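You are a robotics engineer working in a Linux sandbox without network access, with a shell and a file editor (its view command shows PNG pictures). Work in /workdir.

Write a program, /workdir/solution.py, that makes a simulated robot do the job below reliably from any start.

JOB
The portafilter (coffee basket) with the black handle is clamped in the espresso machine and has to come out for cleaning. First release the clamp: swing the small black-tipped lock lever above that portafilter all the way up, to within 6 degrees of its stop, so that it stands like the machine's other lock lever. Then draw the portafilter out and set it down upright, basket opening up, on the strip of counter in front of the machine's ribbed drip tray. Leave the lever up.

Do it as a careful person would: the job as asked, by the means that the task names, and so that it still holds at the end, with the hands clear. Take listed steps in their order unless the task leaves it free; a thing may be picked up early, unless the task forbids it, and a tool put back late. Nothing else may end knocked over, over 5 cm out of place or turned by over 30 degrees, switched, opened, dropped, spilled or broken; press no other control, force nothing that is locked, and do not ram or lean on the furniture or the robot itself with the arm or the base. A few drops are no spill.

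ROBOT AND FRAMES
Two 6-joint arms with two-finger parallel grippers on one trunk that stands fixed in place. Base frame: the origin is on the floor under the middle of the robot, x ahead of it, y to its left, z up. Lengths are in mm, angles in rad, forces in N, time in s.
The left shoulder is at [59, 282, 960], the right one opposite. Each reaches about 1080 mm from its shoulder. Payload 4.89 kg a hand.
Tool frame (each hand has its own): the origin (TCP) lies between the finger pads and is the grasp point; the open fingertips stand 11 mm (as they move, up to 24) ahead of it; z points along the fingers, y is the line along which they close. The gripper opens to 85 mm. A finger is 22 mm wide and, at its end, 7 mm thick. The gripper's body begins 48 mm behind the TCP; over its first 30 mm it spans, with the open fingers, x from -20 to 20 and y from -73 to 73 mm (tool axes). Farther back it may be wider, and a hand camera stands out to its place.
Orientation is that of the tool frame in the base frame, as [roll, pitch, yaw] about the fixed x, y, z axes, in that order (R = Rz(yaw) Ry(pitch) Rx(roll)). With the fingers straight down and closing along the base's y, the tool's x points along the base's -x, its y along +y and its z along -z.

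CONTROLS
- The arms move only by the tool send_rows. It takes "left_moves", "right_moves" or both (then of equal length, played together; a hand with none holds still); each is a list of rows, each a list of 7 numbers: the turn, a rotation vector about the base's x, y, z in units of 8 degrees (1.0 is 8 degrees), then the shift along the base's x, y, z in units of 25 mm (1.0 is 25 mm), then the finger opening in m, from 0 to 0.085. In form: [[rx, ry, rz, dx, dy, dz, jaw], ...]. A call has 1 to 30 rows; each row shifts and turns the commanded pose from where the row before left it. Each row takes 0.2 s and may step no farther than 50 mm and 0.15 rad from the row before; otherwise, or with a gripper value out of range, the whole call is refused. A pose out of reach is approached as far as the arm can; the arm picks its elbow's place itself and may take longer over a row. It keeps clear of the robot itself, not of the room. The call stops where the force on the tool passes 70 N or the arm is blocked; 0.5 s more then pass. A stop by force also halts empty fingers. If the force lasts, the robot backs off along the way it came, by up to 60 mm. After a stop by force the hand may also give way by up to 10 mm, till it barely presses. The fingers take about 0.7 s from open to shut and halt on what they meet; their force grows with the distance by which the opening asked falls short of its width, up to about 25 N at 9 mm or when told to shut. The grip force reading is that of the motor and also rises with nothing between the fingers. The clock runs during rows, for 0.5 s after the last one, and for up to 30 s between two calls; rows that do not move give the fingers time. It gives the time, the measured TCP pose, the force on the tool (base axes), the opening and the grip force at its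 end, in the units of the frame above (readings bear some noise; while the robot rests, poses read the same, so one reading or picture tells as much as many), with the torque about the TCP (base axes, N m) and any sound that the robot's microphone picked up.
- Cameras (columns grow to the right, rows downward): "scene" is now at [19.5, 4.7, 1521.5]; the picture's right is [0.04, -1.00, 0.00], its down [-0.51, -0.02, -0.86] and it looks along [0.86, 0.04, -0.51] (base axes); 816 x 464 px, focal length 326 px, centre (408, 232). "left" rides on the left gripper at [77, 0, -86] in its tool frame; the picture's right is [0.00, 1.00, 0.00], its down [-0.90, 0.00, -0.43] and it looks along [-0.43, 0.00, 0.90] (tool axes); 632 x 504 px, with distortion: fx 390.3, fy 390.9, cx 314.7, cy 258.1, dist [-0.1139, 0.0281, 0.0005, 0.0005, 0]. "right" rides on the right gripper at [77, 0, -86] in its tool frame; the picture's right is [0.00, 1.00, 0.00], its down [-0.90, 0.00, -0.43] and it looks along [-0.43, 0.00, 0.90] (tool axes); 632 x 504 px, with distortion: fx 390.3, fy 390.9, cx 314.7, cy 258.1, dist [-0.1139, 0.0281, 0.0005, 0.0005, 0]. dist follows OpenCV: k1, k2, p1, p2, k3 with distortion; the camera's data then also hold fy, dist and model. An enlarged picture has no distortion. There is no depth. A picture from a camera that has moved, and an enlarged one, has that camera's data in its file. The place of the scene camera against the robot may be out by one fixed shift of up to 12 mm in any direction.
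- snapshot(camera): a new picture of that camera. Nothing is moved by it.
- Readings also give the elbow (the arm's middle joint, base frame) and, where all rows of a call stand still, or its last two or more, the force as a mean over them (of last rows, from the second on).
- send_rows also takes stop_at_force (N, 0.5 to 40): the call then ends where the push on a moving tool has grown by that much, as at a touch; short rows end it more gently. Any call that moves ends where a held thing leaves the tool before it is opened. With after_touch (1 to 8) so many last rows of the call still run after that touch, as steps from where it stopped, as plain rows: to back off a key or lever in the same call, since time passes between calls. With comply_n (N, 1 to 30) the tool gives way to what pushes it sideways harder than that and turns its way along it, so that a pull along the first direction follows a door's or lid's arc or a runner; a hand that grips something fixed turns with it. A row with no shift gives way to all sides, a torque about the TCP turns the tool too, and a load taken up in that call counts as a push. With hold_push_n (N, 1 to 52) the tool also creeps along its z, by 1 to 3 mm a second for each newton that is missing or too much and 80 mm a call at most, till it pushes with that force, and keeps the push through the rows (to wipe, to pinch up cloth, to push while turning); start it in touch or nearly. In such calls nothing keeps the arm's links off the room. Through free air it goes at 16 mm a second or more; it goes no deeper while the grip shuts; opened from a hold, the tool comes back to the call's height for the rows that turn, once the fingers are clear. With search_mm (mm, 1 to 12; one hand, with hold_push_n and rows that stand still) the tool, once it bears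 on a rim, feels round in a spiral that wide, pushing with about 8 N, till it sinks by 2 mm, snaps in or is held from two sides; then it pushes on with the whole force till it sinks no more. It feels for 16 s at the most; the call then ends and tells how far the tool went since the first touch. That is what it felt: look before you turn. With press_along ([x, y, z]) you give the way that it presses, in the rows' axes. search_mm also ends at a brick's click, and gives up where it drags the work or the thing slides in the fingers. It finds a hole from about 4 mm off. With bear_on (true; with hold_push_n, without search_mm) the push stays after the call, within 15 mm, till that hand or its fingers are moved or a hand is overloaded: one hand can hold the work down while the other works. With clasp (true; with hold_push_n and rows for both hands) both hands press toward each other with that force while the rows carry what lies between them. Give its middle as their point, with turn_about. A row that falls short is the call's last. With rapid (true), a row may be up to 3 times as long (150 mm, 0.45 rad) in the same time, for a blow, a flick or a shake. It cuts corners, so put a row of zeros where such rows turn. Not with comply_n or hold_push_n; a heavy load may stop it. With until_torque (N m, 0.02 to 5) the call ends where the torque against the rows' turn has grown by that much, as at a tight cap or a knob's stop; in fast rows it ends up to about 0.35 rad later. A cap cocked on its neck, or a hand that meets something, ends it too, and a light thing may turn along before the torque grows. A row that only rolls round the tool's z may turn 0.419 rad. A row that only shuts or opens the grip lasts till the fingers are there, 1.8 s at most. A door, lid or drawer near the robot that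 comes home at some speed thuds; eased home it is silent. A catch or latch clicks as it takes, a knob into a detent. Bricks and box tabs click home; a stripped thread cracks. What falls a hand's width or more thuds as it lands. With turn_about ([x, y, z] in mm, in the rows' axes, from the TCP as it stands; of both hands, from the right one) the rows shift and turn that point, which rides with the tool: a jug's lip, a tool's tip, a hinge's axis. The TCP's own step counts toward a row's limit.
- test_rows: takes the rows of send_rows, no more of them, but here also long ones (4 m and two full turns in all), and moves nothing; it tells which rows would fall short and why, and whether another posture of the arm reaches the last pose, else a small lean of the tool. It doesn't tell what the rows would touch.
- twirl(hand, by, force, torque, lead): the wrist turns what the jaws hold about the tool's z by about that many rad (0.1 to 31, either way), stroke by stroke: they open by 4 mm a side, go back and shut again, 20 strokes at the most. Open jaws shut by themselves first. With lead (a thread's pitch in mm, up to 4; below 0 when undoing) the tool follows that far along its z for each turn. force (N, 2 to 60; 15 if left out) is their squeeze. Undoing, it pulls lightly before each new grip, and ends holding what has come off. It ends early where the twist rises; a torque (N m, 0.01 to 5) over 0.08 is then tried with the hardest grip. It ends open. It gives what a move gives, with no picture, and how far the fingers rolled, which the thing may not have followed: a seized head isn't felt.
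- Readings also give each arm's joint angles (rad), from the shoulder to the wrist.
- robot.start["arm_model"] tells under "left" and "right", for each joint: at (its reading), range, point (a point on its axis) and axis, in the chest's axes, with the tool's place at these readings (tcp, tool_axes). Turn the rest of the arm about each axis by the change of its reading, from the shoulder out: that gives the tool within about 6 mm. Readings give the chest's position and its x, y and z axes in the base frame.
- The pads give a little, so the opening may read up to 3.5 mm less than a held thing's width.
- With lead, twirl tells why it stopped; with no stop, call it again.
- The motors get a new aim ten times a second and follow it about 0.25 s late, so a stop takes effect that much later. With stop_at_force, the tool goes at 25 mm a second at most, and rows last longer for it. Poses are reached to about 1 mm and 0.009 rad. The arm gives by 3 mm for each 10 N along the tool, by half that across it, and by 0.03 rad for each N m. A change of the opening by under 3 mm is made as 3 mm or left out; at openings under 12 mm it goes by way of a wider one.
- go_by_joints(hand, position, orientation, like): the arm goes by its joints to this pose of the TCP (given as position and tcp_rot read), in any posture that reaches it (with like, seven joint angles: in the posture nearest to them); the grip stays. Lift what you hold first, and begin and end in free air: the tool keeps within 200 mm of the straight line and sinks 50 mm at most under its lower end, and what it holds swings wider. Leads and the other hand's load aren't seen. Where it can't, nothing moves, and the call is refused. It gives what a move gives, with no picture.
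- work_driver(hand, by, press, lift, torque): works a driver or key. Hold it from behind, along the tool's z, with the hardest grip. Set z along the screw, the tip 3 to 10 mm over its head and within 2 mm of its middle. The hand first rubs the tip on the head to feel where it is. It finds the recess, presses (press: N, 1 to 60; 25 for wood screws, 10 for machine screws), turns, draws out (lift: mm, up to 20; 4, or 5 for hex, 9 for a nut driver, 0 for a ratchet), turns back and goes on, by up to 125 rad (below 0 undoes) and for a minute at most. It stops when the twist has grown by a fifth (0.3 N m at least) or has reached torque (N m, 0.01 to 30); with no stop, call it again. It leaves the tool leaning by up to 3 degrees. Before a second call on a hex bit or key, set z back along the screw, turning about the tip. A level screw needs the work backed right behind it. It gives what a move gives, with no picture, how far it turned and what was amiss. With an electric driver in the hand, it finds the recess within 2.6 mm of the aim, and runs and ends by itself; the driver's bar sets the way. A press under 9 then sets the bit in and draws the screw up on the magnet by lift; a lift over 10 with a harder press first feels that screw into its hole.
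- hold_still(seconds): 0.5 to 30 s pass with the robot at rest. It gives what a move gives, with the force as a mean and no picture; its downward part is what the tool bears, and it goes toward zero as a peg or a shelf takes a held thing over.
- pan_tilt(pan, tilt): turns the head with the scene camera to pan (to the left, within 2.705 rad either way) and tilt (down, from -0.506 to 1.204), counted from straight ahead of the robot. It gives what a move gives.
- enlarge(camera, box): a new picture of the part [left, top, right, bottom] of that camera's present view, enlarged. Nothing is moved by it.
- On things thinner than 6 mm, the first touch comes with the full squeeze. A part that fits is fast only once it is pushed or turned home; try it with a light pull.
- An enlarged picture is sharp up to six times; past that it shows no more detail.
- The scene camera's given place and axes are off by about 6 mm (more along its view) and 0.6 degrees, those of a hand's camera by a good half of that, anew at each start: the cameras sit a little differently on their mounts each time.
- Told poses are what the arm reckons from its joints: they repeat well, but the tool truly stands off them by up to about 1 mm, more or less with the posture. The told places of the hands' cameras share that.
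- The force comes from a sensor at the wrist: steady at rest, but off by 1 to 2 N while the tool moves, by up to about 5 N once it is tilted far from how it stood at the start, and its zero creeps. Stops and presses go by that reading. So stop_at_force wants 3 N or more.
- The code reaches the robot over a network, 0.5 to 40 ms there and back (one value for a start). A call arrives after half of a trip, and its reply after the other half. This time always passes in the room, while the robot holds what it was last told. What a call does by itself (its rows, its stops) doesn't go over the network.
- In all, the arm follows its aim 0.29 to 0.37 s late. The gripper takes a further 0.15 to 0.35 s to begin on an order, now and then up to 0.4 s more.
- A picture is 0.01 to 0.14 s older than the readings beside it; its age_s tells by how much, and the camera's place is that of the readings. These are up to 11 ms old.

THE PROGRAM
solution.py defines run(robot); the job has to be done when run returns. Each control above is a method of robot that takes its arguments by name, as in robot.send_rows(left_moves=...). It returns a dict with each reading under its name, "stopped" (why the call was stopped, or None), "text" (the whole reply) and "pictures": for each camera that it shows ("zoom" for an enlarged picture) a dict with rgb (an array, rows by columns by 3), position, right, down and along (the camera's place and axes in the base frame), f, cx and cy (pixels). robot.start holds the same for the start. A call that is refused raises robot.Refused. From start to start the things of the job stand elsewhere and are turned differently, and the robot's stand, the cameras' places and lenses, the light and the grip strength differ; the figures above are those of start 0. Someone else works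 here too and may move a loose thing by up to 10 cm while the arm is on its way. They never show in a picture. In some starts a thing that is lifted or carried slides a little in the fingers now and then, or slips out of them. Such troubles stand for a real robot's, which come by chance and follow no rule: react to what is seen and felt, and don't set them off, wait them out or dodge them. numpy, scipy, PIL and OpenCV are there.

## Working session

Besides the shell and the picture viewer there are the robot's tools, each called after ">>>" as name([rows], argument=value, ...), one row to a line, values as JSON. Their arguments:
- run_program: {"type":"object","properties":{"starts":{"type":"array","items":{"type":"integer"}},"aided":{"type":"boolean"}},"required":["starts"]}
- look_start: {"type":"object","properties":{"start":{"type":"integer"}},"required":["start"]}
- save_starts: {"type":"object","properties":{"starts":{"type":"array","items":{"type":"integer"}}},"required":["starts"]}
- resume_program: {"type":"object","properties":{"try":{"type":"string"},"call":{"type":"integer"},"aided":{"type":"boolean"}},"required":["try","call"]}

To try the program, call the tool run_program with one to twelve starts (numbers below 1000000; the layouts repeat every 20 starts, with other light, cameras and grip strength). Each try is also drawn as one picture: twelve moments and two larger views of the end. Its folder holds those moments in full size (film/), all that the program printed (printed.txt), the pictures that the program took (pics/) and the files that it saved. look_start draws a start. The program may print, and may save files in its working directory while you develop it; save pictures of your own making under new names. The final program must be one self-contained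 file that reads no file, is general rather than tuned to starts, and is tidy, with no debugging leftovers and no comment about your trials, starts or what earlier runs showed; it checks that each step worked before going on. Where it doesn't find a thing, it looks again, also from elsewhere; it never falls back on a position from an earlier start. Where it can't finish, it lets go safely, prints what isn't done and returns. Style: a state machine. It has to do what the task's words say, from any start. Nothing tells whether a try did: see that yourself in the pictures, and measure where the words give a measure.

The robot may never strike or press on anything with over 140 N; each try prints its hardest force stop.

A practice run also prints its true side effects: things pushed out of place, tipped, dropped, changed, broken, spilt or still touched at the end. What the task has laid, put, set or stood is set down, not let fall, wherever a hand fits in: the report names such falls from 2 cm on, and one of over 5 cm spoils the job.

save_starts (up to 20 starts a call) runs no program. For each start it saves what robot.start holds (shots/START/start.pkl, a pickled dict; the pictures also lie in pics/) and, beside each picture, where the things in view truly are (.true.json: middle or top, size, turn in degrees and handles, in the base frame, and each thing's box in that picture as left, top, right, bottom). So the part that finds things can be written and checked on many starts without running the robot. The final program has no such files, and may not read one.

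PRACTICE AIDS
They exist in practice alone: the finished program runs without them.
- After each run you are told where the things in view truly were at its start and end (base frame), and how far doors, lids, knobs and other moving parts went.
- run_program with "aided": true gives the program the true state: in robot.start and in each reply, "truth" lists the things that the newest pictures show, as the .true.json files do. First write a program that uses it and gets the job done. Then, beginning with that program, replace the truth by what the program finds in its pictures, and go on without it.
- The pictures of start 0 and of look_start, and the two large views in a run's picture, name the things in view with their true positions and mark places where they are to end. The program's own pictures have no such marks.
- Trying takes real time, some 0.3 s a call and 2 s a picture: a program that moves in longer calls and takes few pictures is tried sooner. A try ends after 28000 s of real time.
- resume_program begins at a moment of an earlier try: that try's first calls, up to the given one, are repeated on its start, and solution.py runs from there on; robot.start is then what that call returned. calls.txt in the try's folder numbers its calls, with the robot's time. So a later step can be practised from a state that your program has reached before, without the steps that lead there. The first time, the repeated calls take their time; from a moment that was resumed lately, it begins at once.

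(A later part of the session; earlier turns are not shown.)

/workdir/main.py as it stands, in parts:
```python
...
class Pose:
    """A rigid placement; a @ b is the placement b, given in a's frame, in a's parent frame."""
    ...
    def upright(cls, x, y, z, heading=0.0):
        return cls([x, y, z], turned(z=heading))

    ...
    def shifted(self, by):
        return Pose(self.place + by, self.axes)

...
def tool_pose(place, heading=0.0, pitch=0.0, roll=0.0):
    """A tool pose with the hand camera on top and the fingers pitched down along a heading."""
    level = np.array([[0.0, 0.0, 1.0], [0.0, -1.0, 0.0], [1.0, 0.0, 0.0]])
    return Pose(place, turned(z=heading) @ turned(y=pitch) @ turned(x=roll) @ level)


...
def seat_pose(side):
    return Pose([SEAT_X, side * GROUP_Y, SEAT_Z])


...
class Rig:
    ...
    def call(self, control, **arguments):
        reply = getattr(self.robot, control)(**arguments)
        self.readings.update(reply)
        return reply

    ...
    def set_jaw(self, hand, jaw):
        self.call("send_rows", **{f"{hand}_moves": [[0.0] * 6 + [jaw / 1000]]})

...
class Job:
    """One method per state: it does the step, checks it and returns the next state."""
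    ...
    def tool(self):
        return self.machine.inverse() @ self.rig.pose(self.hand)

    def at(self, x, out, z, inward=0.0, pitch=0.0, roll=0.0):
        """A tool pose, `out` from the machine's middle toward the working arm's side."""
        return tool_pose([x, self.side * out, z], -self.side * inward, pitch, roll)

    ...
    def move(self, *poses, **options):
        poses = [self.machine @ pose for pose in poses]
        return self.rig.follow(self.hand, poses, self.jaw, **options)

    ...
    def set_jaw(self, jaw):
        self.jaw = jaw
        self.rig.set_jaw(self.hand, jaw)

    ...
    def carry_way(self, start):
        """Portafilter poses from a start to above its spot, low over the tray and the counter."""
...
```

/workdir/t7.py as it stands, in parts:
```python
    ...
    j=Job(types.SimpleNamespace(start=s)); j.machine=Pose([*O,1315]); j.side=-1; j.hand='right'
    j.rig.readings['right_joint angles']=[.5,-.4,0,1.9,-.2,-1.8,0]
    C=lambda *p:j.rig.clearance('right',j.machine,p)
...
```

>>> run_program(starts=[95,86,70,100,101,102])

```text
start 95: the program ran to its end; ended at 78 s after 39 calls; force stops 0; side effects: none; picture: runs/018_start95/film.png
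truly, at the start (base frame, mm): right group lock lever middle [677.0, -115.0, 1287.0], turned to 55.0 degrees (shut 0.0, open 55.0); black portafilter middle [731.0, -115.0, 1187.0], turned -90.0 degrees; coffee station edge top [565.0, 30.0, 980.0], turned -90.0 degrees; left group lock lever middle [674.0, 135.0, 1336.0], turned to 0.0 degrees (shut 0.0, open 55.0); left flush key middle [721.0, 102.0, 1390.0], slid to -0.0 (shut 0.0, open 4.0); left long key middle [721.0, 135.0, 1390.0], slid to -0.0 (shut 0.0, open 4.0); left short key middle [721.0, 168.0, 1390.0], slid to -0.0 (shut 0.0, open 4.0); steam wand middle [678.0, -270.0, 1370.0], slid to 0.0 (shut 0.0, open 105.0); hot water knob middle [716.0, 290.0, 1395.0], turned to 0.0 degrees (shut 0.0, open 90.0); steam knob middle [715.0, -270.0, 1395.0], turned to 0.0 degrees (shut 0.0, open 90.0); right flush key middle [721.0, -148.0, 1390.0], slid to -0.0 (shut 0.0, open 4.0); right long key middle [721.0, -115.0, 1390.0], slid to -0.0 (shut 0.0, open 4.0); right short key middle [721.0, -82.0, 1390.0], slid to -0.0 (shut 0.0, open 4.0); cappuccino cup middle [799.0, 70.0, 1491.0], turned 180.0 degrees; cappuccino cup middle [799.0, 185.0, 1491.0], turned 180.0 degrees
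truly, at the end (base frame, mm): right group lock lever middle [674.0, -115.0, 1336.0], turned to 0.0 degrees (shut 0.0, open 55.0); black portafilter middle [552.0, 106.0, 997.0], turned -23.0 degrees; coffee station edge top [565.0, 30.0, 980.0], turned -90.0 degrees; steel milk jug middle [559.0, -326.0, 1030.0], turned 20.0 degrees; steam wand middle [678.0, -270.0, 1370.0], slid to 0.0 (shut 0.0, open 105.0); steam knob middle [715.0, -270.0, 1395.0], turned to 0.0 degrees (shut 0.0, open 90.0); right flush key middle [721.0, -148.0, 1390.0], slid to -0.0 (shut 0.0, open 4.0); grinder single dose key middle [785.0, -492.0, 1260.0], slid to -0.0 (shut 0.0, open 4.0); wooden portafilter middle [670.0, -521.0, 997.0], turned -15.0 degrees; right long key middle [721.0, -115.0, 1390.0], slid to -0.0 (shut 0.0, open 4.0); right group piston middle [790.0, -115.0, 1234.0], slid to 0.0 (shut 0.0, open 28.0); grinder double dose key middle [785.0, -548.0, 1260.0], slid to -0.0 (shut 0.0, open 4.0); right short key middle [721.0, -82.0, 1390.0], slid to -0.0 (shut 0.0, open 4.0); espresso cup middle [799.0, -205.0, 1486.0], turned 180.0 degrees; bean hopper gate middle [839.0, -520.0, 1376.0], slid to 35.0 (shut 0.0, open 35.0); power switch of the coffee grinder middle [848.0, -540.0, 1040.0], turned to 90.0 degrees (shut 0.0, open 90.0)
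truly, parts that move: right group lock lever turns from 0 (shut) to 55 (open) degrees: 55 at the start, -0 to 55 on the way, 0 at the end; left group lock lever turns from 0 (shut) to 55 (open) degrees: 0 at the start, 0 to 0 on the way, 0 at the end; left flush key slides from 0 (shut) to 4 (open) mm: -0 at the start, -0 to -0 on the way, -0 at the end; left long key slides from 0 (shut) to 4 (open) mm: -0 at the start, -0 to -0 on the way, -0 at the end; left short key slides from 0 (shut) to 4 (open) mm: -0 at the start, -0 to -0 on the way, -0 at the end; steam wand slides from 0 (shut) to 105 (open) mm: 0 at the start, 0 to 0 on the way, 0 at the end; hot water knob turns from 0 (shut) to 90 (open) degrees: 0 at the start, 0 to 0 on the way, 0 at the end; steam knob turns from 0 (shut) to 90 (open) degrees: 0 at the start, 0 to 0 on the way, 0 at the end

start 86: the program ran to its end; ended at 78 s after 39 calls; force stops 0; side effects: none; picture: runs/018_start86/film.png
truly, at the start (base frame, mm): right group lock lever middle [577.0, -115.0, 1287.0], turned to 55.0 degrees (shut 0.0, open 55.0); black portafilter middle [631.0, -115.0, 1187.0], turned -90.0 degrees; coffee station edge top [465.0, 30.0, 980.0], turned -90.0 degrees; left group lock lever middle [574.0, 135.0, 1336.0], turned to 0.0 degrees (shut 0.0, open 55.0); hot water knob middle [616.0, 290.0, 1395.0], turned to 0.0 degrees (shut 0.0, open 90.0); left short key middle [621.0, 168.0, 1390.0], slid to -0.0 (shut 0.0, open 4.0); left group piston middle [690.0, 135.0, 1234.0], slid to 0.0 (shut 0.0, open 28.0); left long key middle [621.0, 135.0, 1390.0], slid to -0.0 (shut 0.0, open 4.0); left flush key middle [621.0, 102.0, 1390.0], slid to -0.0 (shut 0.0, open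 4.0); steam wand middle [578.0, -270.0, 1370.0], slid to 0.0 (shut 0.0, open 105.0); right flush key middle [621.0, -148.0, 1390.0], slid to -0.0 (shut 0.0, open 4.0); steam knob middle [615.0, -270.0, 1395.0], turned to 0.0 degrees (shut 0.0, open 90.0); right long key middle [621.0, -115.0, 1390.0], slid to -0.0 (shut 0.0, open 4.0); right short key middle [621.0, -82.0, 1390.0], slid to -0.0 (shut 0.0, open 4.0); cappuccino cup middle [699.0, 300.0, 1491.0], turned 180.0 degrees; cappuccino cup middle [699.0, 185.0, 1491.0], turned 180.0 degrees
truly, at the end (base frame, mm): right group lock lever middle [574.0, -115.0, 1336.0], turned to 0.0 degrees (shut 0.0, open 55.0); black portafilter middle [453.0, 105.0, 997.0], turned -24.0 degrees; coffee station edge top [465.0, 30.0, 980.0], turned -90.0 degrees; steel milk jug middle [459.0, -326.0, 1030.0], turned 20.0 degrees; steam wand middle [578.0, -270.0, 1370.0], slid to 0.0 (shut 0.0, open 105.0); steam knob middle [615.0, -270.0, 1395.0], turned to 0.0 degrees (shut 0.0, open 90.0); right flush key middle [621.0, -148.0, 1390.0], slid to -0.0 (shut 0.0, open 4.0); grinder single dose key middle [685.0, -492.0, 1260.0], slid to -0.0 (shut 0.0, open 4.0); right long key middle [621.0, -115.0, 1390.0], slid to -0.0 (shut 0.0, open 4.0); right group piston middle [690.0, -115.0, 1234.0], slid to 0.0 (shut 0.0, open 28.0); hot water knob middle [616.0, 290.0, 1395.0], turned to 0.0 degrees (shut 0.0, open 90.0); right short key middle [621.0, -82.0, 1390.0], slid to -0.0 (shut 0.0, open 4.0); grinder double dose key middle [685.0, -548.0, 1260.0], slid to -0.0 (shut 0.0, open 4.0); left group lock lever middle [574.0, 135.0, 1336.0], turned to 0.0 degrees (shut 0.0, open 55.0); espresso cup middle [699.0, -205.0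, 1486.0], turned 180.0 degrees; bean hopper gate middle [739.0, -520.0, 1376.0], slid to 35.0 (shut 0.0, open 35.0)
truly, parts that move: right group lock lever turns from 0 (shut) to 55 (open) degrees: 55 at the start, -0 to 55 on the way, 0 at the end; left group lock lever turns from 0 (shut) to 55 (open) degrees: 0 at the start, 0 to 0 on the way, 0 at the end; hot water knob turns from 0 (shut) to 90 (open) degrees: 0 at the start, 0 to 0 on the way, 0 at the end; left short key slides from 0 (shut) to 4 (open) mm: -0 at the start, -0 to -0 on the way, -0 at the end; left group piston slides from 0 (shut) to 28 (open) mm: 0 at the start, 0 to 0 on the way, 0 at the end; left long key slides from 0 (shut) to 4 (open) mm: -0 at the start, -0 to -0 on the way, -0 at the end; left flush key slides from 0 (shut) to 4 (open) mm: -0 at the start, -0 to -0 on the way, -0 at the end; steam wand slides from 0 (shut) to 105 (open) mm: 0 at the start, 0 to 0 on the way, 0 at the end

start 70: the program ran to its end; ended at 81 s after 41 calls; force stops 0; side effects: none; picture: runs/018_start70/film.png
truly, at the start (base frame, mm): right group lock lever middle [577.0, -15.0, 1287.0], turned to 55.0 degrees (shut 0.0, open 55.0); black portafilter middle [631.0, -15.0, 1187.0], turned -90.0 degrees; coffee station edge top [465.0, 130.0, 980.0], turned -90.0 degrees; steam wand middle [578.0, -170.0, 1370.0], slid to 0.0 (shut 0.0, open 105.0); steam knob middle [615.0, -170.0, 1395.0], turned to 0.0 degrees (shut 0.0, open 90.0); left group lock lever middle [574.0, 235.0, 1336.0], turned to 0.0 degrees (shut 0.0, open 55.0); right flush key middle [621.0, -48.0, 1390.0], slid to -0.0 (shut 0.0, open 4.0); left flush key middle [621.0, 202.0, 1390.0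], slid to -0.0 (shut 0.0, open 4.0); left long key middle [621.0, 235.0, 1390.0], slid to -0.0 (shut 0.0, open 4.0); right long key middle [621.0, -15.0, 1390.0], slid to -0.0 (shut 0.0, open 4.0); left short key middle [621.0, 268.0, 1390.0], slid to -0.0 (shut 0.0, open 4.0); right short key middle [621.0, 18.0, 1390.0], slid to -0.0 (shut 0.0, open 4.0); hot water knob middle [616.0, 390.0, 1395.0], turned to 0.0 degrees (shut 0.0, open 90.0); espresso cup middle [699.0, -105.0, 1486.0], turned 180.0 degrees; cappuccino cup middle [699.0, 170.0, 1491.0], turned 180.0 degrees; espresso cup middle [699.0, -18.0, 1486.0], turned 180.0 degrees
truly, at the end (base frame, mm): right group lock lever middle [574.0, -15.0, 1336.0], turned to 0.0 degrees (shut 0.0, open 55.0); black portafilter middle [452.0, 205.0, 997.0], turned -25.0 degrees; coffee station edge top [465.0, 130.0, 980.0], turned -90.0 degrees; steel milk jug middle [459.0, -226.0, 1030.0], turned 20.0 degrees; steam wand middle [578.0, -170.0, 1370.0], slid to 0.0 (shut 0.0, open 105.0); steam knob middle [615.0, -170.0, 1395.0], turned to 0.0 degrees (shut 0.0, open 90.0); right flush key middle [621.0, -48.0, 1390.0], slid to -0.0 (shut 0.0, open 4.0); grinder single dose key middle [685.0, -392.0, 1260.0], slid to -0.0 (shut 0.0, open 4.0); hot water knob middle [616.0, 390.0, 1395.0], turned to 0.0 degrees (shut 0.0, open 90.0); right long key middle [621.0, -15.0, 1390.0], slid to -0.0 (shut 0.0, open 4.0); left group lock lever middle [574.0, 235.0, 1336.0], turned to 0.0 degrees (shut 0.0, open 55.0); right group piston middle [690.0, -15.0, 1234.0], slid to 0.0 (shut 0.0, open 28.0); wooden portafilter middle [570.0, -471.0, 997.0], turned -15.0 degrees; right short key middle [621.0, 18.0, 1390.0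], slid to -0.0 (shut 0.0, open 4.0); grinder double dose key middle [685.0, -448.0, 1260.0], slid to -0.0 (shut 0.0, open 4.0); left short key middle [621.0, 268.0, 1390.0], slid to -0.0 (shut 0.0, open 4.0)
truly, parts that move: right group lock lever turns from 0 (shut) to 55 (open) degrees: 55 at the start, -0 to 55 on the way, 0 at the end; steam wand slides from 0 (shut) to 105 (open) mm: 0 at the start, 0 to 0 on the way, 0 at the end; steam knob turns from 0 (shut) to 90 (open) degrees: 0 at the start, 0 to 0 on the way, 0 at the end; left group lock lever turns from 0 (shut) to 55 (open) degrees: 0 at the start, 0 to 0 on the way, 0 at the end; right flush key slides from 0 (shut) to 4 (open) mm: -0 at the start, -0 to -0 on the way, -0 at the end; left flush key slides from 0 (shut) to 4 (open) mm: -0 at the start, -0 to -0 on the way, -0 at the end; left long key slides from 0 (shut) to 4 (open) mm: -0 at the start, -0 to -0 on the way, -0 at the end; right long key slides from 0 (shut) to 4 (open) mm: -0 at the start, -0 to -0 on the way, -0 at the end

start 100: the program ran to its end; ended at 99 s after 53 calls; force stops 0; side effects: none; picture: runs/018_start100/film.png
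truly, at the start (base frame, mm): right group lock lever middle [627.0, -115.0, 1287.0], turned to 55.0 degrees (shut 0.0, open 55.0); black portafilter middle [681.0, -115.0, 1187.0], turned -90.0 degrees; coffee station edge top [515.0, 30.0, 980.0], turned -90.0 degrees; left group lock lever middle [624.0, 135.0, 1336.0], turned to 0.0 degrees (shut 0.0, open 55.0); hot water knob middle [665.0, 290.0, 1395.0], turned to 0.0 degrees (shut 0.0, open 90.0); left short key middle [671.0, 168.0, 1390.0], slid to -0.0 (shut 0.0, open 4.0); left long key middle [671.0, 135.0, 1390.0], slid to -0.0 (shut 0.0, open 4.0); left group piston middle [740.0, 135.0, 1234.0], slid to 0.0 (shut 0.0, open 28.0); left flush key middle [671.0, 102.0, 1390.0], slid to -0.0 (shut 0.0, open 4.0); steam wand middle [628.0, -270.0, 1370.0], slid to 0.0 (shut 0.0, open 105.0); cappuccino cup middle [749.0, 300.0, 1491.0], turned -180.0 degrees; steam knob middle [665.0, -270.0, 1395.0], turned to 0.0 degrees (shut 0.0, open 90.0); cappuccino cup middle [749.0, 185.0, 1491.0], turned -180.0 degrees; right flush key middle [671.0, -148.0, 1390.0], slid to -0.0 (shut 0.0, open 4.0); right long key middle [671.0, -115.0, 1390.0], slid to -0.0 (shut 0.0, open 4.0); right short key middle [671.0, -82.0, 1390.0], slid to -0.0 (shut 0.0, open 4.0)
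truly, at the end (base frame, mm): right group lock lever middle [624.0, -115.0, 1336.0], turned to 0.0 degrees (shut 0.0, open 55.0); black portafilter middle [502.0, 104.0, 997.0], turned -25.0 degrees; coffee station edge top [515.0, 30.0, 980.0], turned -90.0 degrees; steel milk jug middle [509.0, -326.0, 1030.0], turned 20.0 degrees; steam wand middle [628.0, -270.0, 1370.0], slid to 0.0 (shut 0.0, open 105.0); steam knob middle [665.0, -270.0, 1395.0], turned to 0.0 degrees (shut 0.0, open 90.0); right flush key middle [671.0, -148.0, 1390.0], slid to -0.0 (shut 0.0, open 4.0); grinder single dose key middle [735.0, -492.0, 1260.0], slid to -0.0 (shut 0.0, open 4.0); right long key middle [671.0, -115.0, 1390.0], slid to -0.0 (shut 0.0, open 4.0); right group piston middle [740.0, -115.0, 1234.0], slid to 0.0 (shut 0.0, open 28.0); right short key middle [671.0, -82.0, 1390.0], slid to -0.0 (shut 0.0, open 4.0); grinder double dose key middle [735.0, -548.0, 1260.0], slid to -0.0 (shut 0.0, open 4.0); hot water knob middle [665.0, 290.0, 1395.0], turned to 0.0 degrees (shut 0.0, open 90.0); wooden portafilter middle [620.0, -652.0, 997.0], turned -15.0 degrees; espresso cup middle [749.0, -205.0, 1486.0], turned -180.0 degrees; bean hopper gate middle [790.0, -520.0, 1376.0], slid to 35.0 (shut 0.0, open 35.0)
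truly, parts that move: right group lock lever turns from 0 (shut) to 55 (open) degrees: 55 at the start, -0 to 55 on the way, 0 at the end; left group lock lever turns from 0 (shut) to 55 (open) degrees: 0 at the start, 0 to 0 on the way, 0 at the end; hot water knob turns from 0 (shut) to 90 (open) degrees: 0 at the start, 0 to 0 on the way, 0 at the end; left short key slides from 0 (shut) to 4 (open) mm: -0 at the start, -0 to -0 on the way, -0 at the end; left long key slides from 0 (shut) to 4 (open) mm: -0 at the start, -0 to -0 on the way, -0 at the end; left group piston slides from 0 (shut) to 28 (open) mm: 0 at the start, 0 to 0 on the way, 0 at the end; left flush key slides from 0 (shut) to 4 (open) mm: -0 at the start, -0 to -0 on the way, -0 at the end; steam wand slides from 0 (shut) to 105 (open) mm: 0 at the start, 0 to 0 on the way, 0 at the end

start 101: the program ran to its end; ended at 79 s after 39 calls; force stops 0; side effects: none; picture: runs/018_start101/film.png
truly, at the start (base frame, mm): right group lock lever middle [577.0, -65.0, 1287.0], turned to 55.0 degrees (shut 0.0, open 55.0); black portafilter middle [631.0, -65.0, 1187.0], turned -90.0 degrees; coffee station edge top [465.0, 80.0, 980.0], turned -90.0 degrees; left group lock lever middle [574.0, 185.0, 1336.0], turned to 0.0 degrees (shut 0.0, open 55.0); left flush key middle [621.0, 152.0, 1390.0], slid to -0.0 (shut 0.0, open 4.0); steam wand middle [578.0, -220.0, 1370.0], slid to 0.0 (shut 0.0, open 105.0); left long key middle [621.0, 185.0, 1390.0], slid to -0.0 (shut 0.0, open 4.0); left short key middle [621.0, 218.0, 1390.0], slid to -0.0 (shut 0.0, open 4.0); right short key middle [621.0, -32.0, 1390.0], slid to -0.0 (shut 0.0, open 4.0); steam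 knob middle [615.0, -220.0, 1395.0], turned to 0.0 degrees (shut 0.0, open 90.0); right long key middle [621.0, -65.0, 1390.0], slid to -0.0 (shut 0.0, open 4.0); right flush key middle [621.0, -98.0, 1390.0], slid to -0.0 (shut 0.0, open 4.0); hot water knob middle [616.0, 340.0, 1395.0], turned to 0.0 degrees (shut 0.0, open 90.0); left group piston middle [690.0, 185.0, 1234.0], slid to 0.0 (shut 0.0, open 28.0); right group piston middle [690.0, -65.0, 1207.0], slid to 27.7 (shut 0.0, open 28.0)
truly, at the end (base frame, mm): right group lock lever middle [574.0, -65.0, 1336.0], turned to 0.0 degrees (shut 0.0, open 55.0); black portafilter middle [451.0, 155.0, 997.0], turned -23.0 degrees; coffee station edge top [465.0, 80.0, 980.0], turned -90.0 degrees; steel milk jug middle [459.0, -276.0, 1030.0], turned 20.0 degrees; steam wand middle [578.0, -220.0, 1370.0], slid to 0.0 (shut 0.0, open 105.0); steam knob middle [615.0, -220.0, 1395.0], turned to 0.0 degrees (shut 0.0, open 90.0); right flush key middle [621.0, -98.0, 1390.0], slid to -0.0 (shut 0.0, open 4.0); grinder single dose key middle [685.0, -442.0, 1260.0], slid to -0.0 (shut 0.0, open 4.0); hot water knob middle [616.0, 340.0, 1395.0], turned to 0.0 degrees (shut 0.0, open 90.0); right long key middle [621.0, -65.0, 1390.0], slid to -0.0 (shut 0.0, open 4.0); wooden portafilter middle [570.0, -502.0, 997.0], turned -15.0 degrees; right group piston middle [690.0, -65.0, 1234.0], slid to 0.0 (shut 0.0, open 28.0); right short key middle [621.0, -32.0, 1390.0], slid to -0.0 (shut 0.0, open 4.0); grinder double dose key middle [685.0, -498.0, 1260.0], slid to -0.0 (shut 0.0, open 4.0); left group lock lever middle [574.0, 185.0, 1336.0], turned to 0.0 degrees (shut 0.0, open 55.0); left short key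 middle [621.0, 218.0, 1390.0], slid to -0.0 (shut 0.0, open 4.0)
truly, parts that move: right group lock lever turns from 0 (shut) to 55 (open) degrees: 55 at the start, -0 to 55 on the way, 0 at the end; left group lock lever turns from 0 (shut) to 55 (open) degrees: 0 at the start, 0 to 0 on the way, 0 at the end; left flush key slides from 0 (shut) to 4 (open) mm: -0 at the start, -0 to -0 on the way, -0 at the end; steam wand slides from 0 (shut) to 105 (open) mm: 0 at the start, 0 to 0 on the way, 0 at the end; left long key slides from 0 (shut) to 4 (open) mm: -0 at the start, -0 to -0 on the way, -0 at the end; left short key slides from 0 (shut) to 4 (open) mm: -0 at the start, -0 to -0 on the way, -0 at the end; right short key slides from 0 (shut) to 4 (open) mm: -0 at the start, -0 to -0 on the way, -0 at the end; steam knob turns from 0 (shut) to 90 (open) degrees: 0 at the start, 0 to 0 on the way, 0 at the end

start 102: the program ran to its end; ended at 79 s after 39 calls; force stops 0; side effects: none; picture: runs/018_start102/film.png
truly, at the start (base frame, mm): right group lock lever middle [577.0, -15.0, 1287.0], turned to 55.0 degrees (shut 0.0, open 55.0); black portafilter middle [631.0, -15.0, 1187.0], turned -90.0 degrees; coffee station edge top [465.0, 130.0, 980.0], turned -90.0 degrees; steam wand middle [578.0, -170.0, 1370.0], slid to 0.0 (shut 0.0, open 105.0); steam knob middle [615.0, -170.0, 1395.0], turned to 0.0 degrees (shut 0.0, open 90.0); left group lock lever middle [574.0, 235.0, 1336.0], turned to 0.0 degrees (shut 0.0, open 55.0); right flush key middle [621.0, -48.0, 1390.0], slid to -0.0 (shut 0.0, open 4.0); right long key middle [621.0, -15.0, 1390.0], slid to -0.0 (shut 0.0, open 4.0); left flush key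 middle [621.0, 202.0, 1390.0], slid to -0.0 (shut 0.0, open 4.0); left long key middle [621.0, 235.0, 1390.0], slid to -0.0 (shut 0.0, open 4.0); left short key middle [621.0, 268.0, 1390.0], slid to -0.0 (shut 0.0, open 4.0); right short key middle [621.0, 18.0, 1390.0], slid to -0.0 (shut 0.0, open 4.0); espresso cup middle [699.0, -105.0, 1486.0], turned -180.0 degrees; hot water knob middle [615.0, 390.0, 1395.0], turned to 0.0 degrees (shut 0.0, open 90.0); espresso cup middle [699.0, -18.0, 1486.0], turned -180.0 degrees; cappuccino cup middle [699.0, 170.0, 1491.0], turned -180.0 degrees
truly, at the end (base frame, mm): right group lock lever middle [574.0, -15.0, 1336.0], turned to 0.0 degrees (shut 0.0, open 55.0); black portafilter middle [452.0, 204.0, 997.0], turned -24.0 degrees; coffee station edge top [465.0, 130.0, 980.0], turned -90.0 degrees; steel milk jug middle [459.0, -226.0, 1030.0], turned 20.0 degrees; steam wand middle [578.0, -170.0, 1370.0], slid to 0.0 (shut 0.0, open 105.0); steam knob middle [615.0, -170.0, 1395.0], turned to 0.0 degrees (shut 0.0, open 90.0); right flush key middle [621.0, -48.0, 1390.0], slid to -0.0 (shut 0.0, open 4.0); grinder single dose key middle [685.0, -392.0, 1260.0], slid to -0.0 (shut 0.0, open 4.0); hot water knob middle [615.0, 390.0, 1395.0], turned to 0.0 degrees (shut 0.0, open 90.0); right long key middle [621.0, -15.0, 1390.0], slid to -0.0 (shut 0.0, open 4.0); left group lock lever middle [574.0, 235.0, 1336.0], turned to 0.0 degrees (shut 0.0, open 55.0); right group piston middle [690.0, -15.0, 1234.0], slid to 0.0 (shut 0.0, open 28.0); right short key middle [621.0, 18.0, 1390.0], slid to -0.0 (shut 0.0, open 4.0); grinder double dose key middle [685.0, -448.0, 1260.0], slid to -0.0 (shut 0.0,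 open 4.0); left short key middle [621.0, 268.0, 1390.0], slid to -0.0 (shut 0.0, open 4.0); left long key middle [621.0, 235.0, 1390.0], slid to -0.0 (shut 0.0, open 4.0)
truly, parts that move: right group lock lever turns from 0 (shut) to 55 (open) degrees: 55 at the start, -0 to 55 on the way, 0 at the end; steam wand slides from 0 (shut) to 105 (open) mm: 0 at the start, 0 to 0 on the way, 0 at the end; steam knob turns from 0 (shut) to 90 (open) degrees: 0 at the start, 0 to 0 on the way, 0 at the end; left group lock lever turns from 0 (shut) to 55 (open) degrees: 0 at the start, 0 to 0 on the way, 0 at the end; right flush key slides from 0 (shut) to 4 (open) mm: -0 at the start, -0 to -0 on the way, -0 at the end; right long key slides from 0 (shut) to 4 (open) mm: -0 at the start, -0 to -0 on the way, -0 at the end; left flush key slides from 0 (shut) to 4 (open) mm: -0 at the start, -0 to -0 on the way, -0 at the end; left long key slides from 0 (shut) to 4 (open) mm: -0 at the start, -0 to -0 on the way, -0 at the end
```

```bash
cd /workdir && cut -c1-200 runs/018_start100/log.txt | sed -n '/^GRASP/,$p'; grep -c "LEANT\|out of reach" runs/018*/log.txt; grep -h "best search_port" runs/018*/log.txt | cut -c1-200
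```

```text
GRASP
   19 send_rows 39.0 [-165.44 -160.76 -110.52] F [3.0, 2.6, 3.8] M [-0.33, 0.69, -0.26] w 50.1 g 0.0   
        best grasp [(Pose([  67.34 -124.23 -124.8 ],0.1), 0.82), (Pose([  37.4  -127.24 -124.8 ],-0.8), 0.42)]
   21 send_rows 40.4 [-131.46 -124.34 -121.12] F [2.3, 2.2, 3.1] M [-0.22, 0.56, -0.31] w 50.1 g 0.1   
   22 send_rows 45.1 [ -31.36 -123.8  -121.32] F [2.6, 2.0, 3.5] M [-0.21, 0.64, -0.27] w 50.1 g 0.0   
   23 send_rows 46.6 [ -31.26 -124.2  -121.22] F [3.5, 1.8, 4.3] M [-0.22, 0.73, -0.29] w 25.2 g 19.3   
DRAW_OUT
   24 send_rows 51.8 [-131.06 -124.44 -120.62] F [3.5, 1.8, 2.5] M [-0.18, 0.56, -0.25] w 0.0 g 16.4 stopped in row 21 (right hand): the held thing left the tool; the commanded pose is now the measure
LET_GO
   25 send_rows 53.3 [-131.26 -124.44 -120.62] F [3.4, 1.6, 2.6] M [-0.17, 0.56, -0.23] w 50.4 g 0.0   
   26 send_rows 54.6 [-164.96 -124.45 -120.72] F [3.8, 1.9, 3.0] M [-0.18, 0.66, -0.28] w 50.4 g 0.2   
   27 send_rows 56.3 [-224.86 -119.78 -139.72] F [2.6, 1.9, 2.0] M [-0.31, 0.47, -0.08] w 50.4 g 0.2   
CHECK_LEVER
   28 send_rows 58.6 [-190.25 -150.06   24.58] F [4.2, 2.1, 3.0] M [-0.18, 0.48, -0.23] w 85.2 g 0.1   
      fit_lever (np.float64(24.075946381554747), np.float64(0.9117647058823529)) 0.0s
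INSPECT
   30 send_rows 62.7 [-215.18 -329.77  -89.32] F [2.0, 1.9, 2.0] M [-0.28, 0.45, -0.19] w 85.2 g 0.1   
   31 pan_tilt 63.7 [-215.18 -329.67  -89.32] F [1.8, 1.8, 2.2] M [-0.28, 0.44, -0.18] w 85.2 g 0.0   
      search_panel (Pose([ 670.05    1.45 1315.8 ],0.8), 0.880713164806366) 1.4s
      fit_panel (Pose([ 680.47    3.76 1314.53],-0.6), np.float64(0.9243498817966903)) 0.0s
        best search_portafilter [(Pose([-150.52 -109.79 -315.02],-8.4), 0.94), (Pose([-217.56   45.68 -315.01],3.9), 0.47), (Pose([ -82.93 -402.69 -245.9 ],-65.8), 0.22)]
      search_portafilter Pose([-150.52 -109.79 -315.02],-8.4) 0.4s
      opens_upward True 0.0s
PICK_UP
   35 send_rows 68.1 [-225.36 -119.58 -139.92] F [2.4, 2.2, 2.7] M [-0.35, 0.51, -0.11] w 85.2 g 0.1   
   36 send_rows 70.0 [-283.47  -90.8  -245.02] F [2.1, 1.3, 2.4] M [-0.13, 0.45, -0.16] w 85.2 g 0.0   
        best search_portafilter [(Pose([-152.89 -106.18 -315.04],-9.6), 0.9), (Pose([ -66.99 -239.39 -245.95],-8.1), 0.28), (Pose([ -61.34  -87.65 -246.03],-41.6), 0.04)]
      search_portafilter Pose([-152.89 -106.18 -315.04],-9.6) 0.3s
   38 send_rows 71.7 [-277.77  -85.1  -263.72] F [3.5, 2.2, 3.9] M [-0.14, 0.72, -0.38] w 50.4 g 0.1   
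   39 send_rows 74.8 [-250.07  -89.89 -312.22] F [2.9, 2.3, 3.3] M [-0.15, 0.61, -0.38] w 50.4 g 0.1   
   40 send_rows 76.3 [-249.97  -89.99 -312.12] F [3.1, 2.1, 4.0] M [-0.17, 0.65, -0.41] w 26.1 g 19.7   
CARRY
   41 send_rows 77.5 [-250.17  -89.99 -290.72] F [3.1, 2.4, -0.7] M [-0.12, 0.87, -0.38] w 25.2 g 19.8   
   42 send_rows 81.0 [-185.63   60.04 -288.72] F [3.0, 0.0, -1.0] M [-0.28, 0.32, 0.21] w 25.2 g 19.4   
SET_DOWN
   43 send_rows 84.2 [-186.53   59.54 -307.72] F [2.8, 1.2, 1.7] M [-0.12, 0.36, 0.3] w 25.2 g 19.7 stopped in row 13 (right hand): the force on the tool changed by as much as was asked; the commanded
LET_GO
   44 send_rows 85.7 [-186.53   59.54 -307.72] F [3.1, 1.2, 0.5] M [-0.19, 0.32, 0.34] w 49.5 g 0.1   
   45 send_rows 88.0 [-197.12   35.13 -260.32] F [3.0, 1.3, 0.4] M [-0.18, 0.33, 0.31] w 49.5 g 0.1   
   46 send_rows 90.3 [-224.96 -119.78 -140.52] F [2.4, 2.2, 1.6] M [-0.33, 0.43, -0.12] w 49.5 g 0.1   
CHECK_LEVER
   47 send_rows 92.6 [-189.65 -150.46   24.98] F [4.7, 2.3, 3.1] M [-0.19, 0.53, -0.26] w 85.2 g 0.0   
      fit_lever (np.float64(24.137012149278984), np.float64(0.9117647058823529)) 0.0s
INSPECT
   49 send_rows 96.6 [-215.18 -328.87  -90.02] F [2.4, 1.9, 1.4] M [-0.28, 0.41, -0.19] w 85.2 g 0.1   
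   50 pan_tilt 97.6 [-215.28 -328.87  -90.02] F [2.4, 2.1, 1.3] M [-0.29, 0.41, -0.2] w 85.2 g 0.1   
      search_panel (Pose([ 670.05    1.45 1315.8 ],0.8), 0.8805645108222961) 1.6s
      fit_panel (Pose([ 680.27    3.68 1314.58],-0.6), np.float64(0.9267139479905437)) 0.0s
        best search_portafilter [(Pose([-147.53  144.5  -314.98],66.2), 0.92), (Pose([-217.34   46.14 -315.01],3.9), 0.46), (Pose([-173.49    0.29 -315.03],-85.9), 0.43)]
      search_portafilter Pose([-147.53  144.5  -314.98],66.2) 0.4s
      opens_upward True 0.0s
DONE
runs/018_start100/log.txt:0
runs/018_start101/log.txt:0
runs/018_start102/log.txt:0
runs/018_start70/log.txt:0
runs/018_start86/log.txt:0
runs/018_start95/log.txt:0
        best search_portafilter [(Pose([-150.52 -109.79 -315.02],-8.4), 0.94), (Pose([-217.56   45.68 -315.01],3.9), 0.47), (Pose([ -82.93 -402.69 -245.9 ],-65.8), 0.22)]
        best search_portafilter [(Pose([-152.89 -106.18 -315.04],-9.6), 0.9), (Pose([ -66.99 -239.39 -245.95],-8.1), 0.28), (Pose([ -61.34  -87.65 -246.03],-41.6), 0.04)]
        best search_portafilter [(Pose([-147.53  144.5  -314.98],66.2), 0.92), (Pose([-217.34   46.14 -315.01],3.9), 0.46), (Pose([-173.49    0.29 -315.03],-85.9), 0.43)]
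        best search_portafilter [(Pose([-141.98  152.79 -314.97],66.2), 0.93), (Pose([-206.26   54.29 -315.03],11.3), 0.47), (Pose([ -84.42 -213.81 -245.99],-93.6), 0.41)]
        best search_portafilter [(Pose([-141.5   152.9  -314.97],65.3), 0.91), (Pose([-178.53  209.94 -315.02],90.6), 0.41), (Pose([-167.49    1.76 -315.01],-85.7), 0.38)]
        best search_portafilter [(Pose([-141.23  152.84 -314.96],64.6), 0.94), (Pose([-179.34  213.47 -315.03],91.5), 0.36), (Pose([-171.87    3.36 -315.04],-88.0), 0.33)]
        best search_portafilter [(Pose([-144.24  151.53 -314.97],65.6), 0.92), (Pose([-184.71  214.3  -315.02],92.2), 0.38), (Pose([-174.89    4.68 -315.03],-88.0), 0.32)]
        best search_portafilter [(Pose([-148.    149.81 -314.96],67.4), 0.92), (Pose([ -92.1   163.42 -245.99],-93.3), 0.47), (Pose([-222.53   47.73 -315.02],3.1), 0.47)]
```

View /workdir/runs/018_start100/film.png

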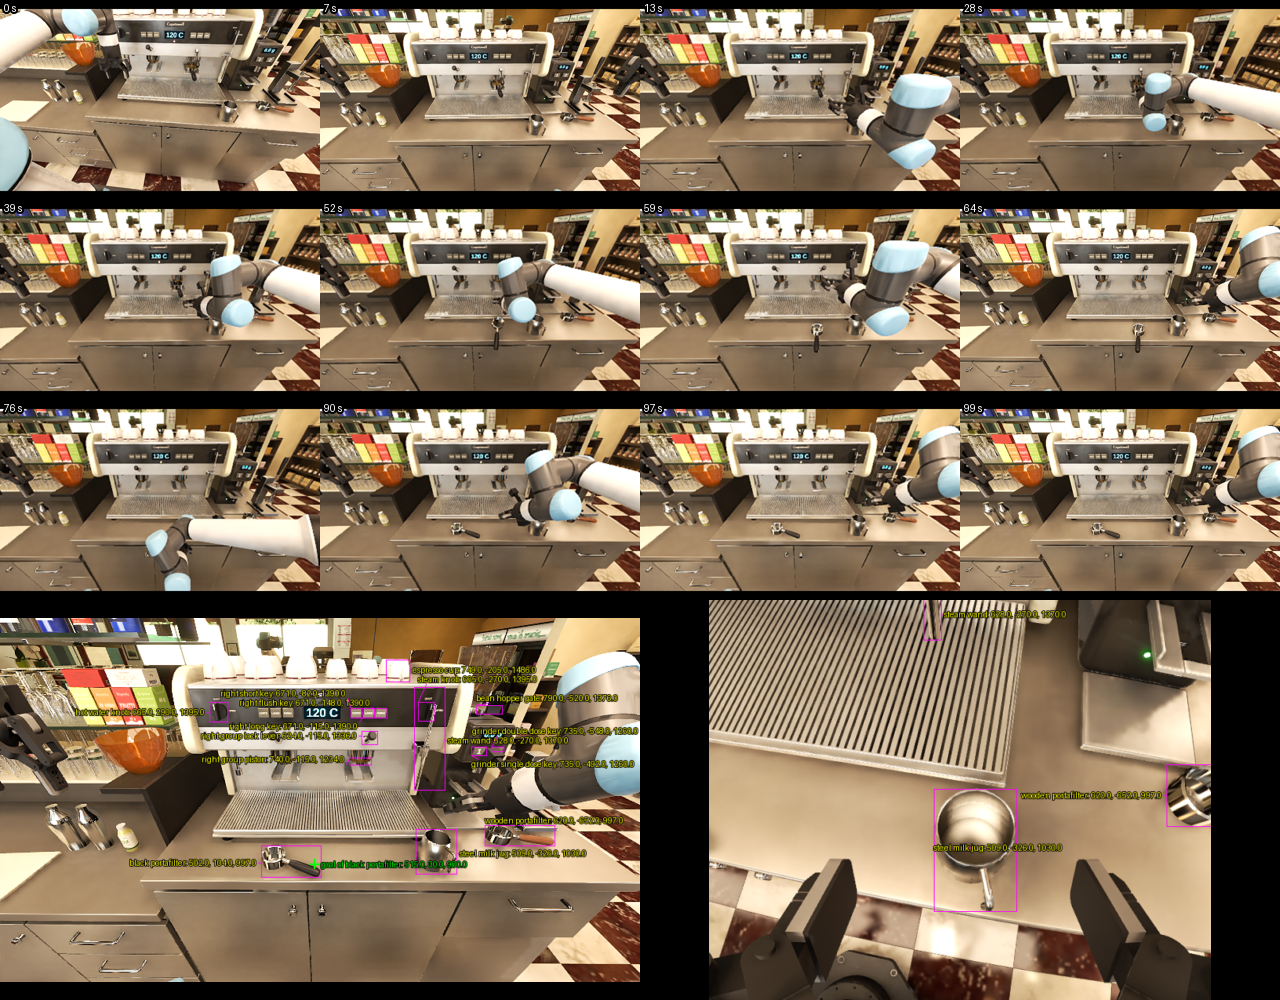

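```bash
cd /workdir && grep MACHINE runs/018_start100/log.txt | tail -1; for s in 70 86 95 101 102; do echo $s; sed -n '/^DRAW_OUT/,/^LET_GO/p' runs/018_start$s/log.txt | grep send_rows | cut -c1-120 | sed -n '1p;6,8p'; done
cat > exp1.py <<'EOF'

def run(robot):
    np.set_printoptions(precision=1,suppress=True,linewidth=200)
    j=Job(robot); j.machine=Pose.upright(673,10,1315,0); j.side=-1; j.hand='right'; j.jaw=0
    def rep(tag):
        r2=j.rig.call('snapshot',camera='right'); r=j.rig.readings
        t=[x for x in r2['truth'] if 'black portafilter' in str(x.get('name'))]
        t=t[0] if t else {}
        print(tag,r['clock'],j.tool().place,r['right_contact_force'],r['right_moment'],r['right_width'],[t.get(k) for k in ('centre','tilt','foot_top_z')])
    rep('before')
    t=j.tool()
    for x in (-70,-85,-95,-105,-112,-118,-124,-131,-131,-131):
        s=j.move(Pose([x,t.place[1],t.place[2]+1],t.axes),step=5,stop_at_force=15); rep(f'{x} {s}')
        if s: break
EOF
cat main.py exp1.py > solution.py
```

```text
   MACHINE Pose([ 672.9     9.49 1315.82],-0.0) [-1.9  -1.75  0.92 -0.24 -0.02 -0.09] 3
70
   24 send_rows 52.0 [-131.01 -124.38 -121.48] F [2.6, -1.1, -5.8] M [0.05, 0.22, 0.23] w 25.1 g 25.7   
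   29 send_rows 63.3 [-186.63   59.14 -297.88] F [-1.4, -0.5, 0.1] M [0.18, 0.12, 0.2] w 24.7 g 25.9 stopped in row 7 (r
   30 send_rows 64.7 [-186.73   59.34 -298.08] F [0.5, -0.2, 0.3] M [0.32, 0.06, 0.19] w 24.7 g 26.4 stopped in row 4 (r
   31 send_rows 66.2 [-186.53   59.44 -298.18] F [0.0, -2.1, 0.9] M [0.2, -0.08, 0.01] w 25.1 g 25.2 stopped in row 5 (r
86
   24 send_rows 51.7 [-131.09 -125.06 -120.84] F [2.0, 1.7, 1.5] M [0.02, 0.74, -0.4] w 25.2 g 25.6   
   29 send_rows 62.5 [-186.95   59.07 -312.34] F [1.2, 0.9, -1.2] M [0.43, 0.07, 0.02] w 25.2 g 26.0 stopped in row 13 (
95
   24 send_rows 50.9 [-130.96 -125.03 -121.65] F [4.0, -0.5, -6.1] M [0.02, 0.37, 0.12] w 25.1 g 32.9   
   29 send_rows 62.9 [-185.69   59.53 -312.65] F [1.4, 2.2, -4.0] M [0.39, -0.33, 0.13] w 25.1 g 32.8 stopped in row 13 
101
   24 send_rows 51.1 [-132.56 -125.11 -121.92] F [-0.3, 1.4, -3.4] M [-0.16, 0.52, -0.11] w 25.2 g 40.9   
   29 send_rows 62.6 [-186.38   59.06 -313.12] F [2.5, 2.9, 6.9] M [-0.48, 0.17, 0.12] w 25.2 g 40.9   
102
   24 send_rows 51.5 [-131.07 -124.87 -121.35] F [1.0, 0.0, -5.2] M [-0.02, 0.18, 0.09] w 25.2 g 44.2   
   29 send_rows 63.4 [-186.53   59.15 -312.65] F [1.1, -0.2, -0.9] M [0.04, -0.16, 0.2] w 25.2 g 43.4 stopped in row 13 
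```

>>> resume_program(try="018_start100", call=23, aided=true)

```text
start 100: the program ran to its end; ended at 60 s after 21 calls; force stops 0; side effects: portafilter black is still touched; picture: runs/019_start100/film.png
truly, at the start (base frame, mm): right group lock lever middle [627.0, -115.0, 1287.0], turned to 55.0 degrees (shut 0.0, open 55.0); black portafilter middle [681.0, -115.0, 1187.0], turned -90.0 degrees; coffee station edge top [515.0, 30.0, 980.0], turned -90.0 degrees; left group lock lever middle [624.0, 135.0, 1336.0], turned to 0.0 degrees (shut 0.0, open 55.0); hot water knob middle [665.0, 290.0, 1395.0], turned to 0.0 degrees (shut 0.0, open 90.0); left short key middle [671.0, 168.0, 1390.0], slid to -0.0 (shut 0.0, open 4.0); left long key middle [671.0, 135.0, 1390.0], slid to -0.0 (shut 0.0, open 4.0); left group piston middle [740.0, 135.0, 1234.0], slid to 0.0 (shut 0.0, open 28.0); left flush key middle [671.0, 102.0, 1390.0], slid to -0.0 (shut 0.0, open 4.0); steam wand middle [628.0, -270.0, 1370.0], slid to 0.0 (shut 0.0, open 105.0); cappuccino cup middle [749.0, 300.0, 1491.0], turned -180.0 degrees; steam knob middle [665.0, -270.0, 1395.0], turned to 0.0 degrees (shut 0.0, open 90.0); cappuccino cup middle [749.0, 185.0, 1491.0], turned -180.0 degrees; right flush key middle [671.0, -148.0, 1390.0], slid to -0.0 (shut 0.0, open 4.0); right long key middle [671.0, -115.0, 1390.0], slid to -0.0 (shut 0.0, open 4.0); right short key middle [671.0, -82.0, 1390.0], slid to -0.0 (shut 0.0, open 4.0)
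truly, at the end (base frame, mm): black portafilter middle [578.0, -115.0, 1167.0], turned -88.0 degrees; coffee station edge top [515.0, 30.0, 980.0], turned -90.0 degrees; right group piston middle [740.0, -115.0, 1234.0], slid to 0.0 (shut 0.0, open 28.0); right long key middle [671.0, -115.0, 1390.0], slid to -0.0 (shut 0.0, open 4.0); right short key middle [671.0, -82.0, 1390.0], slid to -0.0 (shut 0.0, open 4.0); right flush key middle [671.0, -148.0, 1390.0], slid to -0.0 (shut 0.0, open 4.0); steam wand middle [628.0, -270.0, 1370.0], slid to 0.0 (shut 0.0, open 105.0); steel milk jug middle [509.0, -326.0, 1030.0], turned 20.0 degrees; steam knob middle [665.0, -270.0, 1395.0], turned to 0.0 degrees (shut 0.0, open 90.0); left group lock lever middle [624.0, 135.0, 1336.0], turned to 0.0 degrees (shut 0.0, open 55.0); left flush key middle [671.0, 102.0, 1390.0], slid to -0.0 (shut 0.0, open 4.0); left group piston middle [740.0, 135.0, 1234.0], slid to 0.0 (shut 0.0, open 28.0); left long key middle [671.0, 135.0, 1390.0], slid to -0.0 (shut 0.0, open 4.0); espresso cup middle [749.0, -118.0, 1486.0], turned -180.0 degrees; left short key middle [671.0, 168.0, 1390.0], slid to -0.0 (shut 0.0, open 4.0); espresso cup middle [749.0, -31.0, 1486.0], turned -180.0 degrees
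truly, parts that move: right group lock lever turns from 0 (shut) to 55 (open) degrees: 55 at the start, -0 to 55 on the way, 0 at the end; left group lock lever turns from 0 (shut) to 55 (open) degrees: 0 at the start, 0 to 0 on the way, 0 at the end; hot water knob turns from 0 (shut) to 90 (open) degrees: 0 at the start, 0 to 0 on the way, 0 at the end; left short key slides from 0 (shut) to 4 (open) mm: -0 at the start, -0 to -0 on the way, -0 at the end; left long key slides from 0 (shut) to 4 (open) mm: -0 at the start, -0 to -0 on the way, -0 at the end; left group piston slides from 0 (shut) to 28 (open) mm: 0 at the start, 0 to 0 on the way, 0 at the end; left flush key slides from 0 (shut) to 4 (open) mm: -0 at the start, -0 to -0 on the way, -0 at the end; steam wand slides from 0 (shut) to 105 (open) mm: 0 at the start, 0 to 0 on the way, 0 at the end
before 46.6 [ -31.2 -124.6 -120.5] [3.5, 1.8, 4.3] [-0.22, 0.73, -0.29] 25.2 [[681.0, -114.0, 1187.0], 0, [1170.0, 1204.0]]
-70 None 49.0 [ -69.2 -124.8 -120.1] [4.2, 2.3, 2.4] [-0.18, 0.69, -0.32] 25.2 [[644.0, -114.0, 1187.0], 0, [1170.0, 1204.0]]
-85 None 50.5 [ -85.3 -123.6 -120. ] [3.7, 2.0, 3.2] [-0.18, 0.58, -0.25] 25.2 [[628.0, -114.0, 1187.0], 0, [1170.0, 1204.0]]
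-95 None 51.6 [ -94.9 -124.8 -118.9] [3.8, 2.1, 3.4] [-0.14, 0.66, -0.32] 25.2 [[618.0, -114.0, 1187.0], 1, [1170.0, 1205.0]]
-105 None 53.0 [-105.5 -125.  -119.9] [3.9, 1.8, 3.3] [-0.14, 0.62, -0.22] 25.2 [[608.0, -115.0, 1187.0], 0, [1170.0, 1204.0]]
-112 None 55.0 [-111.6 -124.1 -119.8] [2.8, 1.8, 3.5] [-0.18, 1.02, -0.26] 24.9 [[598.0, -114.0, 1168.0], 15, [1125.0, 1210.0]]
-118 None 56.2 [-118.  -124.8 -119. ] [2.8, 2.3, 3.7] [-0.21, 1.04, -0.33] 24.9 [[592.0, -115.0, 1168.0], 15, [1127.0, 1210.0]]
-124 None 57.3 [-124.2 -124.7 -119.1] [3.4, 2.8, 3.2] [-0.24, 1.01, -0.4] 24.9 [[586.0, -115.0, 1168.0], 15, [1126.0, 1210.0]]
-131 None 58.4 [-130.9 -124.5 -119.6] [3.4, 2.0, 3.3] [-0.19, 1.03, -0.29] 24.9 [[579.0, -114.0, 1168.0], 14, [1126.0, 1209.0]]
-131 None 59.4 [-130.8 -124.5 -119.7] [3.2, 2.1, 3.3] [-0.18, 1.02, -0.3] 24.9 [[579.0, -114.0, 1168.0], 15, [1126.0, 1209.0]]
-131 None 60.3 [-131.5 -124.6 -119.8] [3.6, 2.3, 2.9] [-0.21, 0.99, -0.34] 24.9 [[578.0, -115.0, 1167.0], 15, [1124.0, 1210.0]]
```

```bash
cd /workdir && cat > exp1.py <<'EOF'

def run(robot):
    np.set_printoptions(precision=1,suppress=True,linewidth=200)
    j=Job(robot); j.machine=Pose.upright(673,10,1315,0); j.side=-1; j.hand='right'; j.jaw=50
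    def rep(tag,cam='right'):
        r2=j.rig.call('snapshot',camera=cam); r=j.rig.readings
        t=[x for x in r2['truth'] if 'black portafilter' in str(x.get('name'))]
        t=t[0] if t else {}
        print(tag[:30],j.tool().place,r['right_contact_force'],r['right_moment'],r['right_width'],[t.get(k) for k in ('centre','tilt','foot_top_z')])
    P=38
    j.move(j.at(-185,125,-110,0,30,90),j.at(-150,125,-114,0,P,180)); print(j.rig.readings['right_joint angles'])
    seat=seat_pose(-1)
    g=lambda x,z:tool_pose([x,0,z],0,P,180)
    for x in (-95,-82,-72):
        s=j.move(seat@g(x,10),step=5,stop_at_force=6); rep(f'in {x} {s}')
    for z in (7,4,1,-2,-5):
        s=j.move(seat@g(-72,z),step=2,stop_at_force=5); rep(f'down {z} {s}')
    G=g(-72,7)
    j.move(seat@G,step=3); j.set_jaw(0); rep('shut')
    s=j.move(Pose([-32,-125,-124])@G,step=5,stop_at_force=15); rep(f'out {s}')
    j.spots=[Pose.upright(-142,150,-315,55)]
    for p in j.carry_way(Pose([-32,-125,-124])):
        s=j.move(p@G,step=20,swing=0.1); rep(f'carry {s}')
    s=j.move((j.spots[0]@G).shifted([0,0,-4]),step=2,stop_at_force=5); rep(f'set {s}','scene')
    j.rig.call('enlarge',camera='scene',box=[280,190,480,304])
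EOF
cat main.py exp1.py > solution.py
```

```text
(no output)
```

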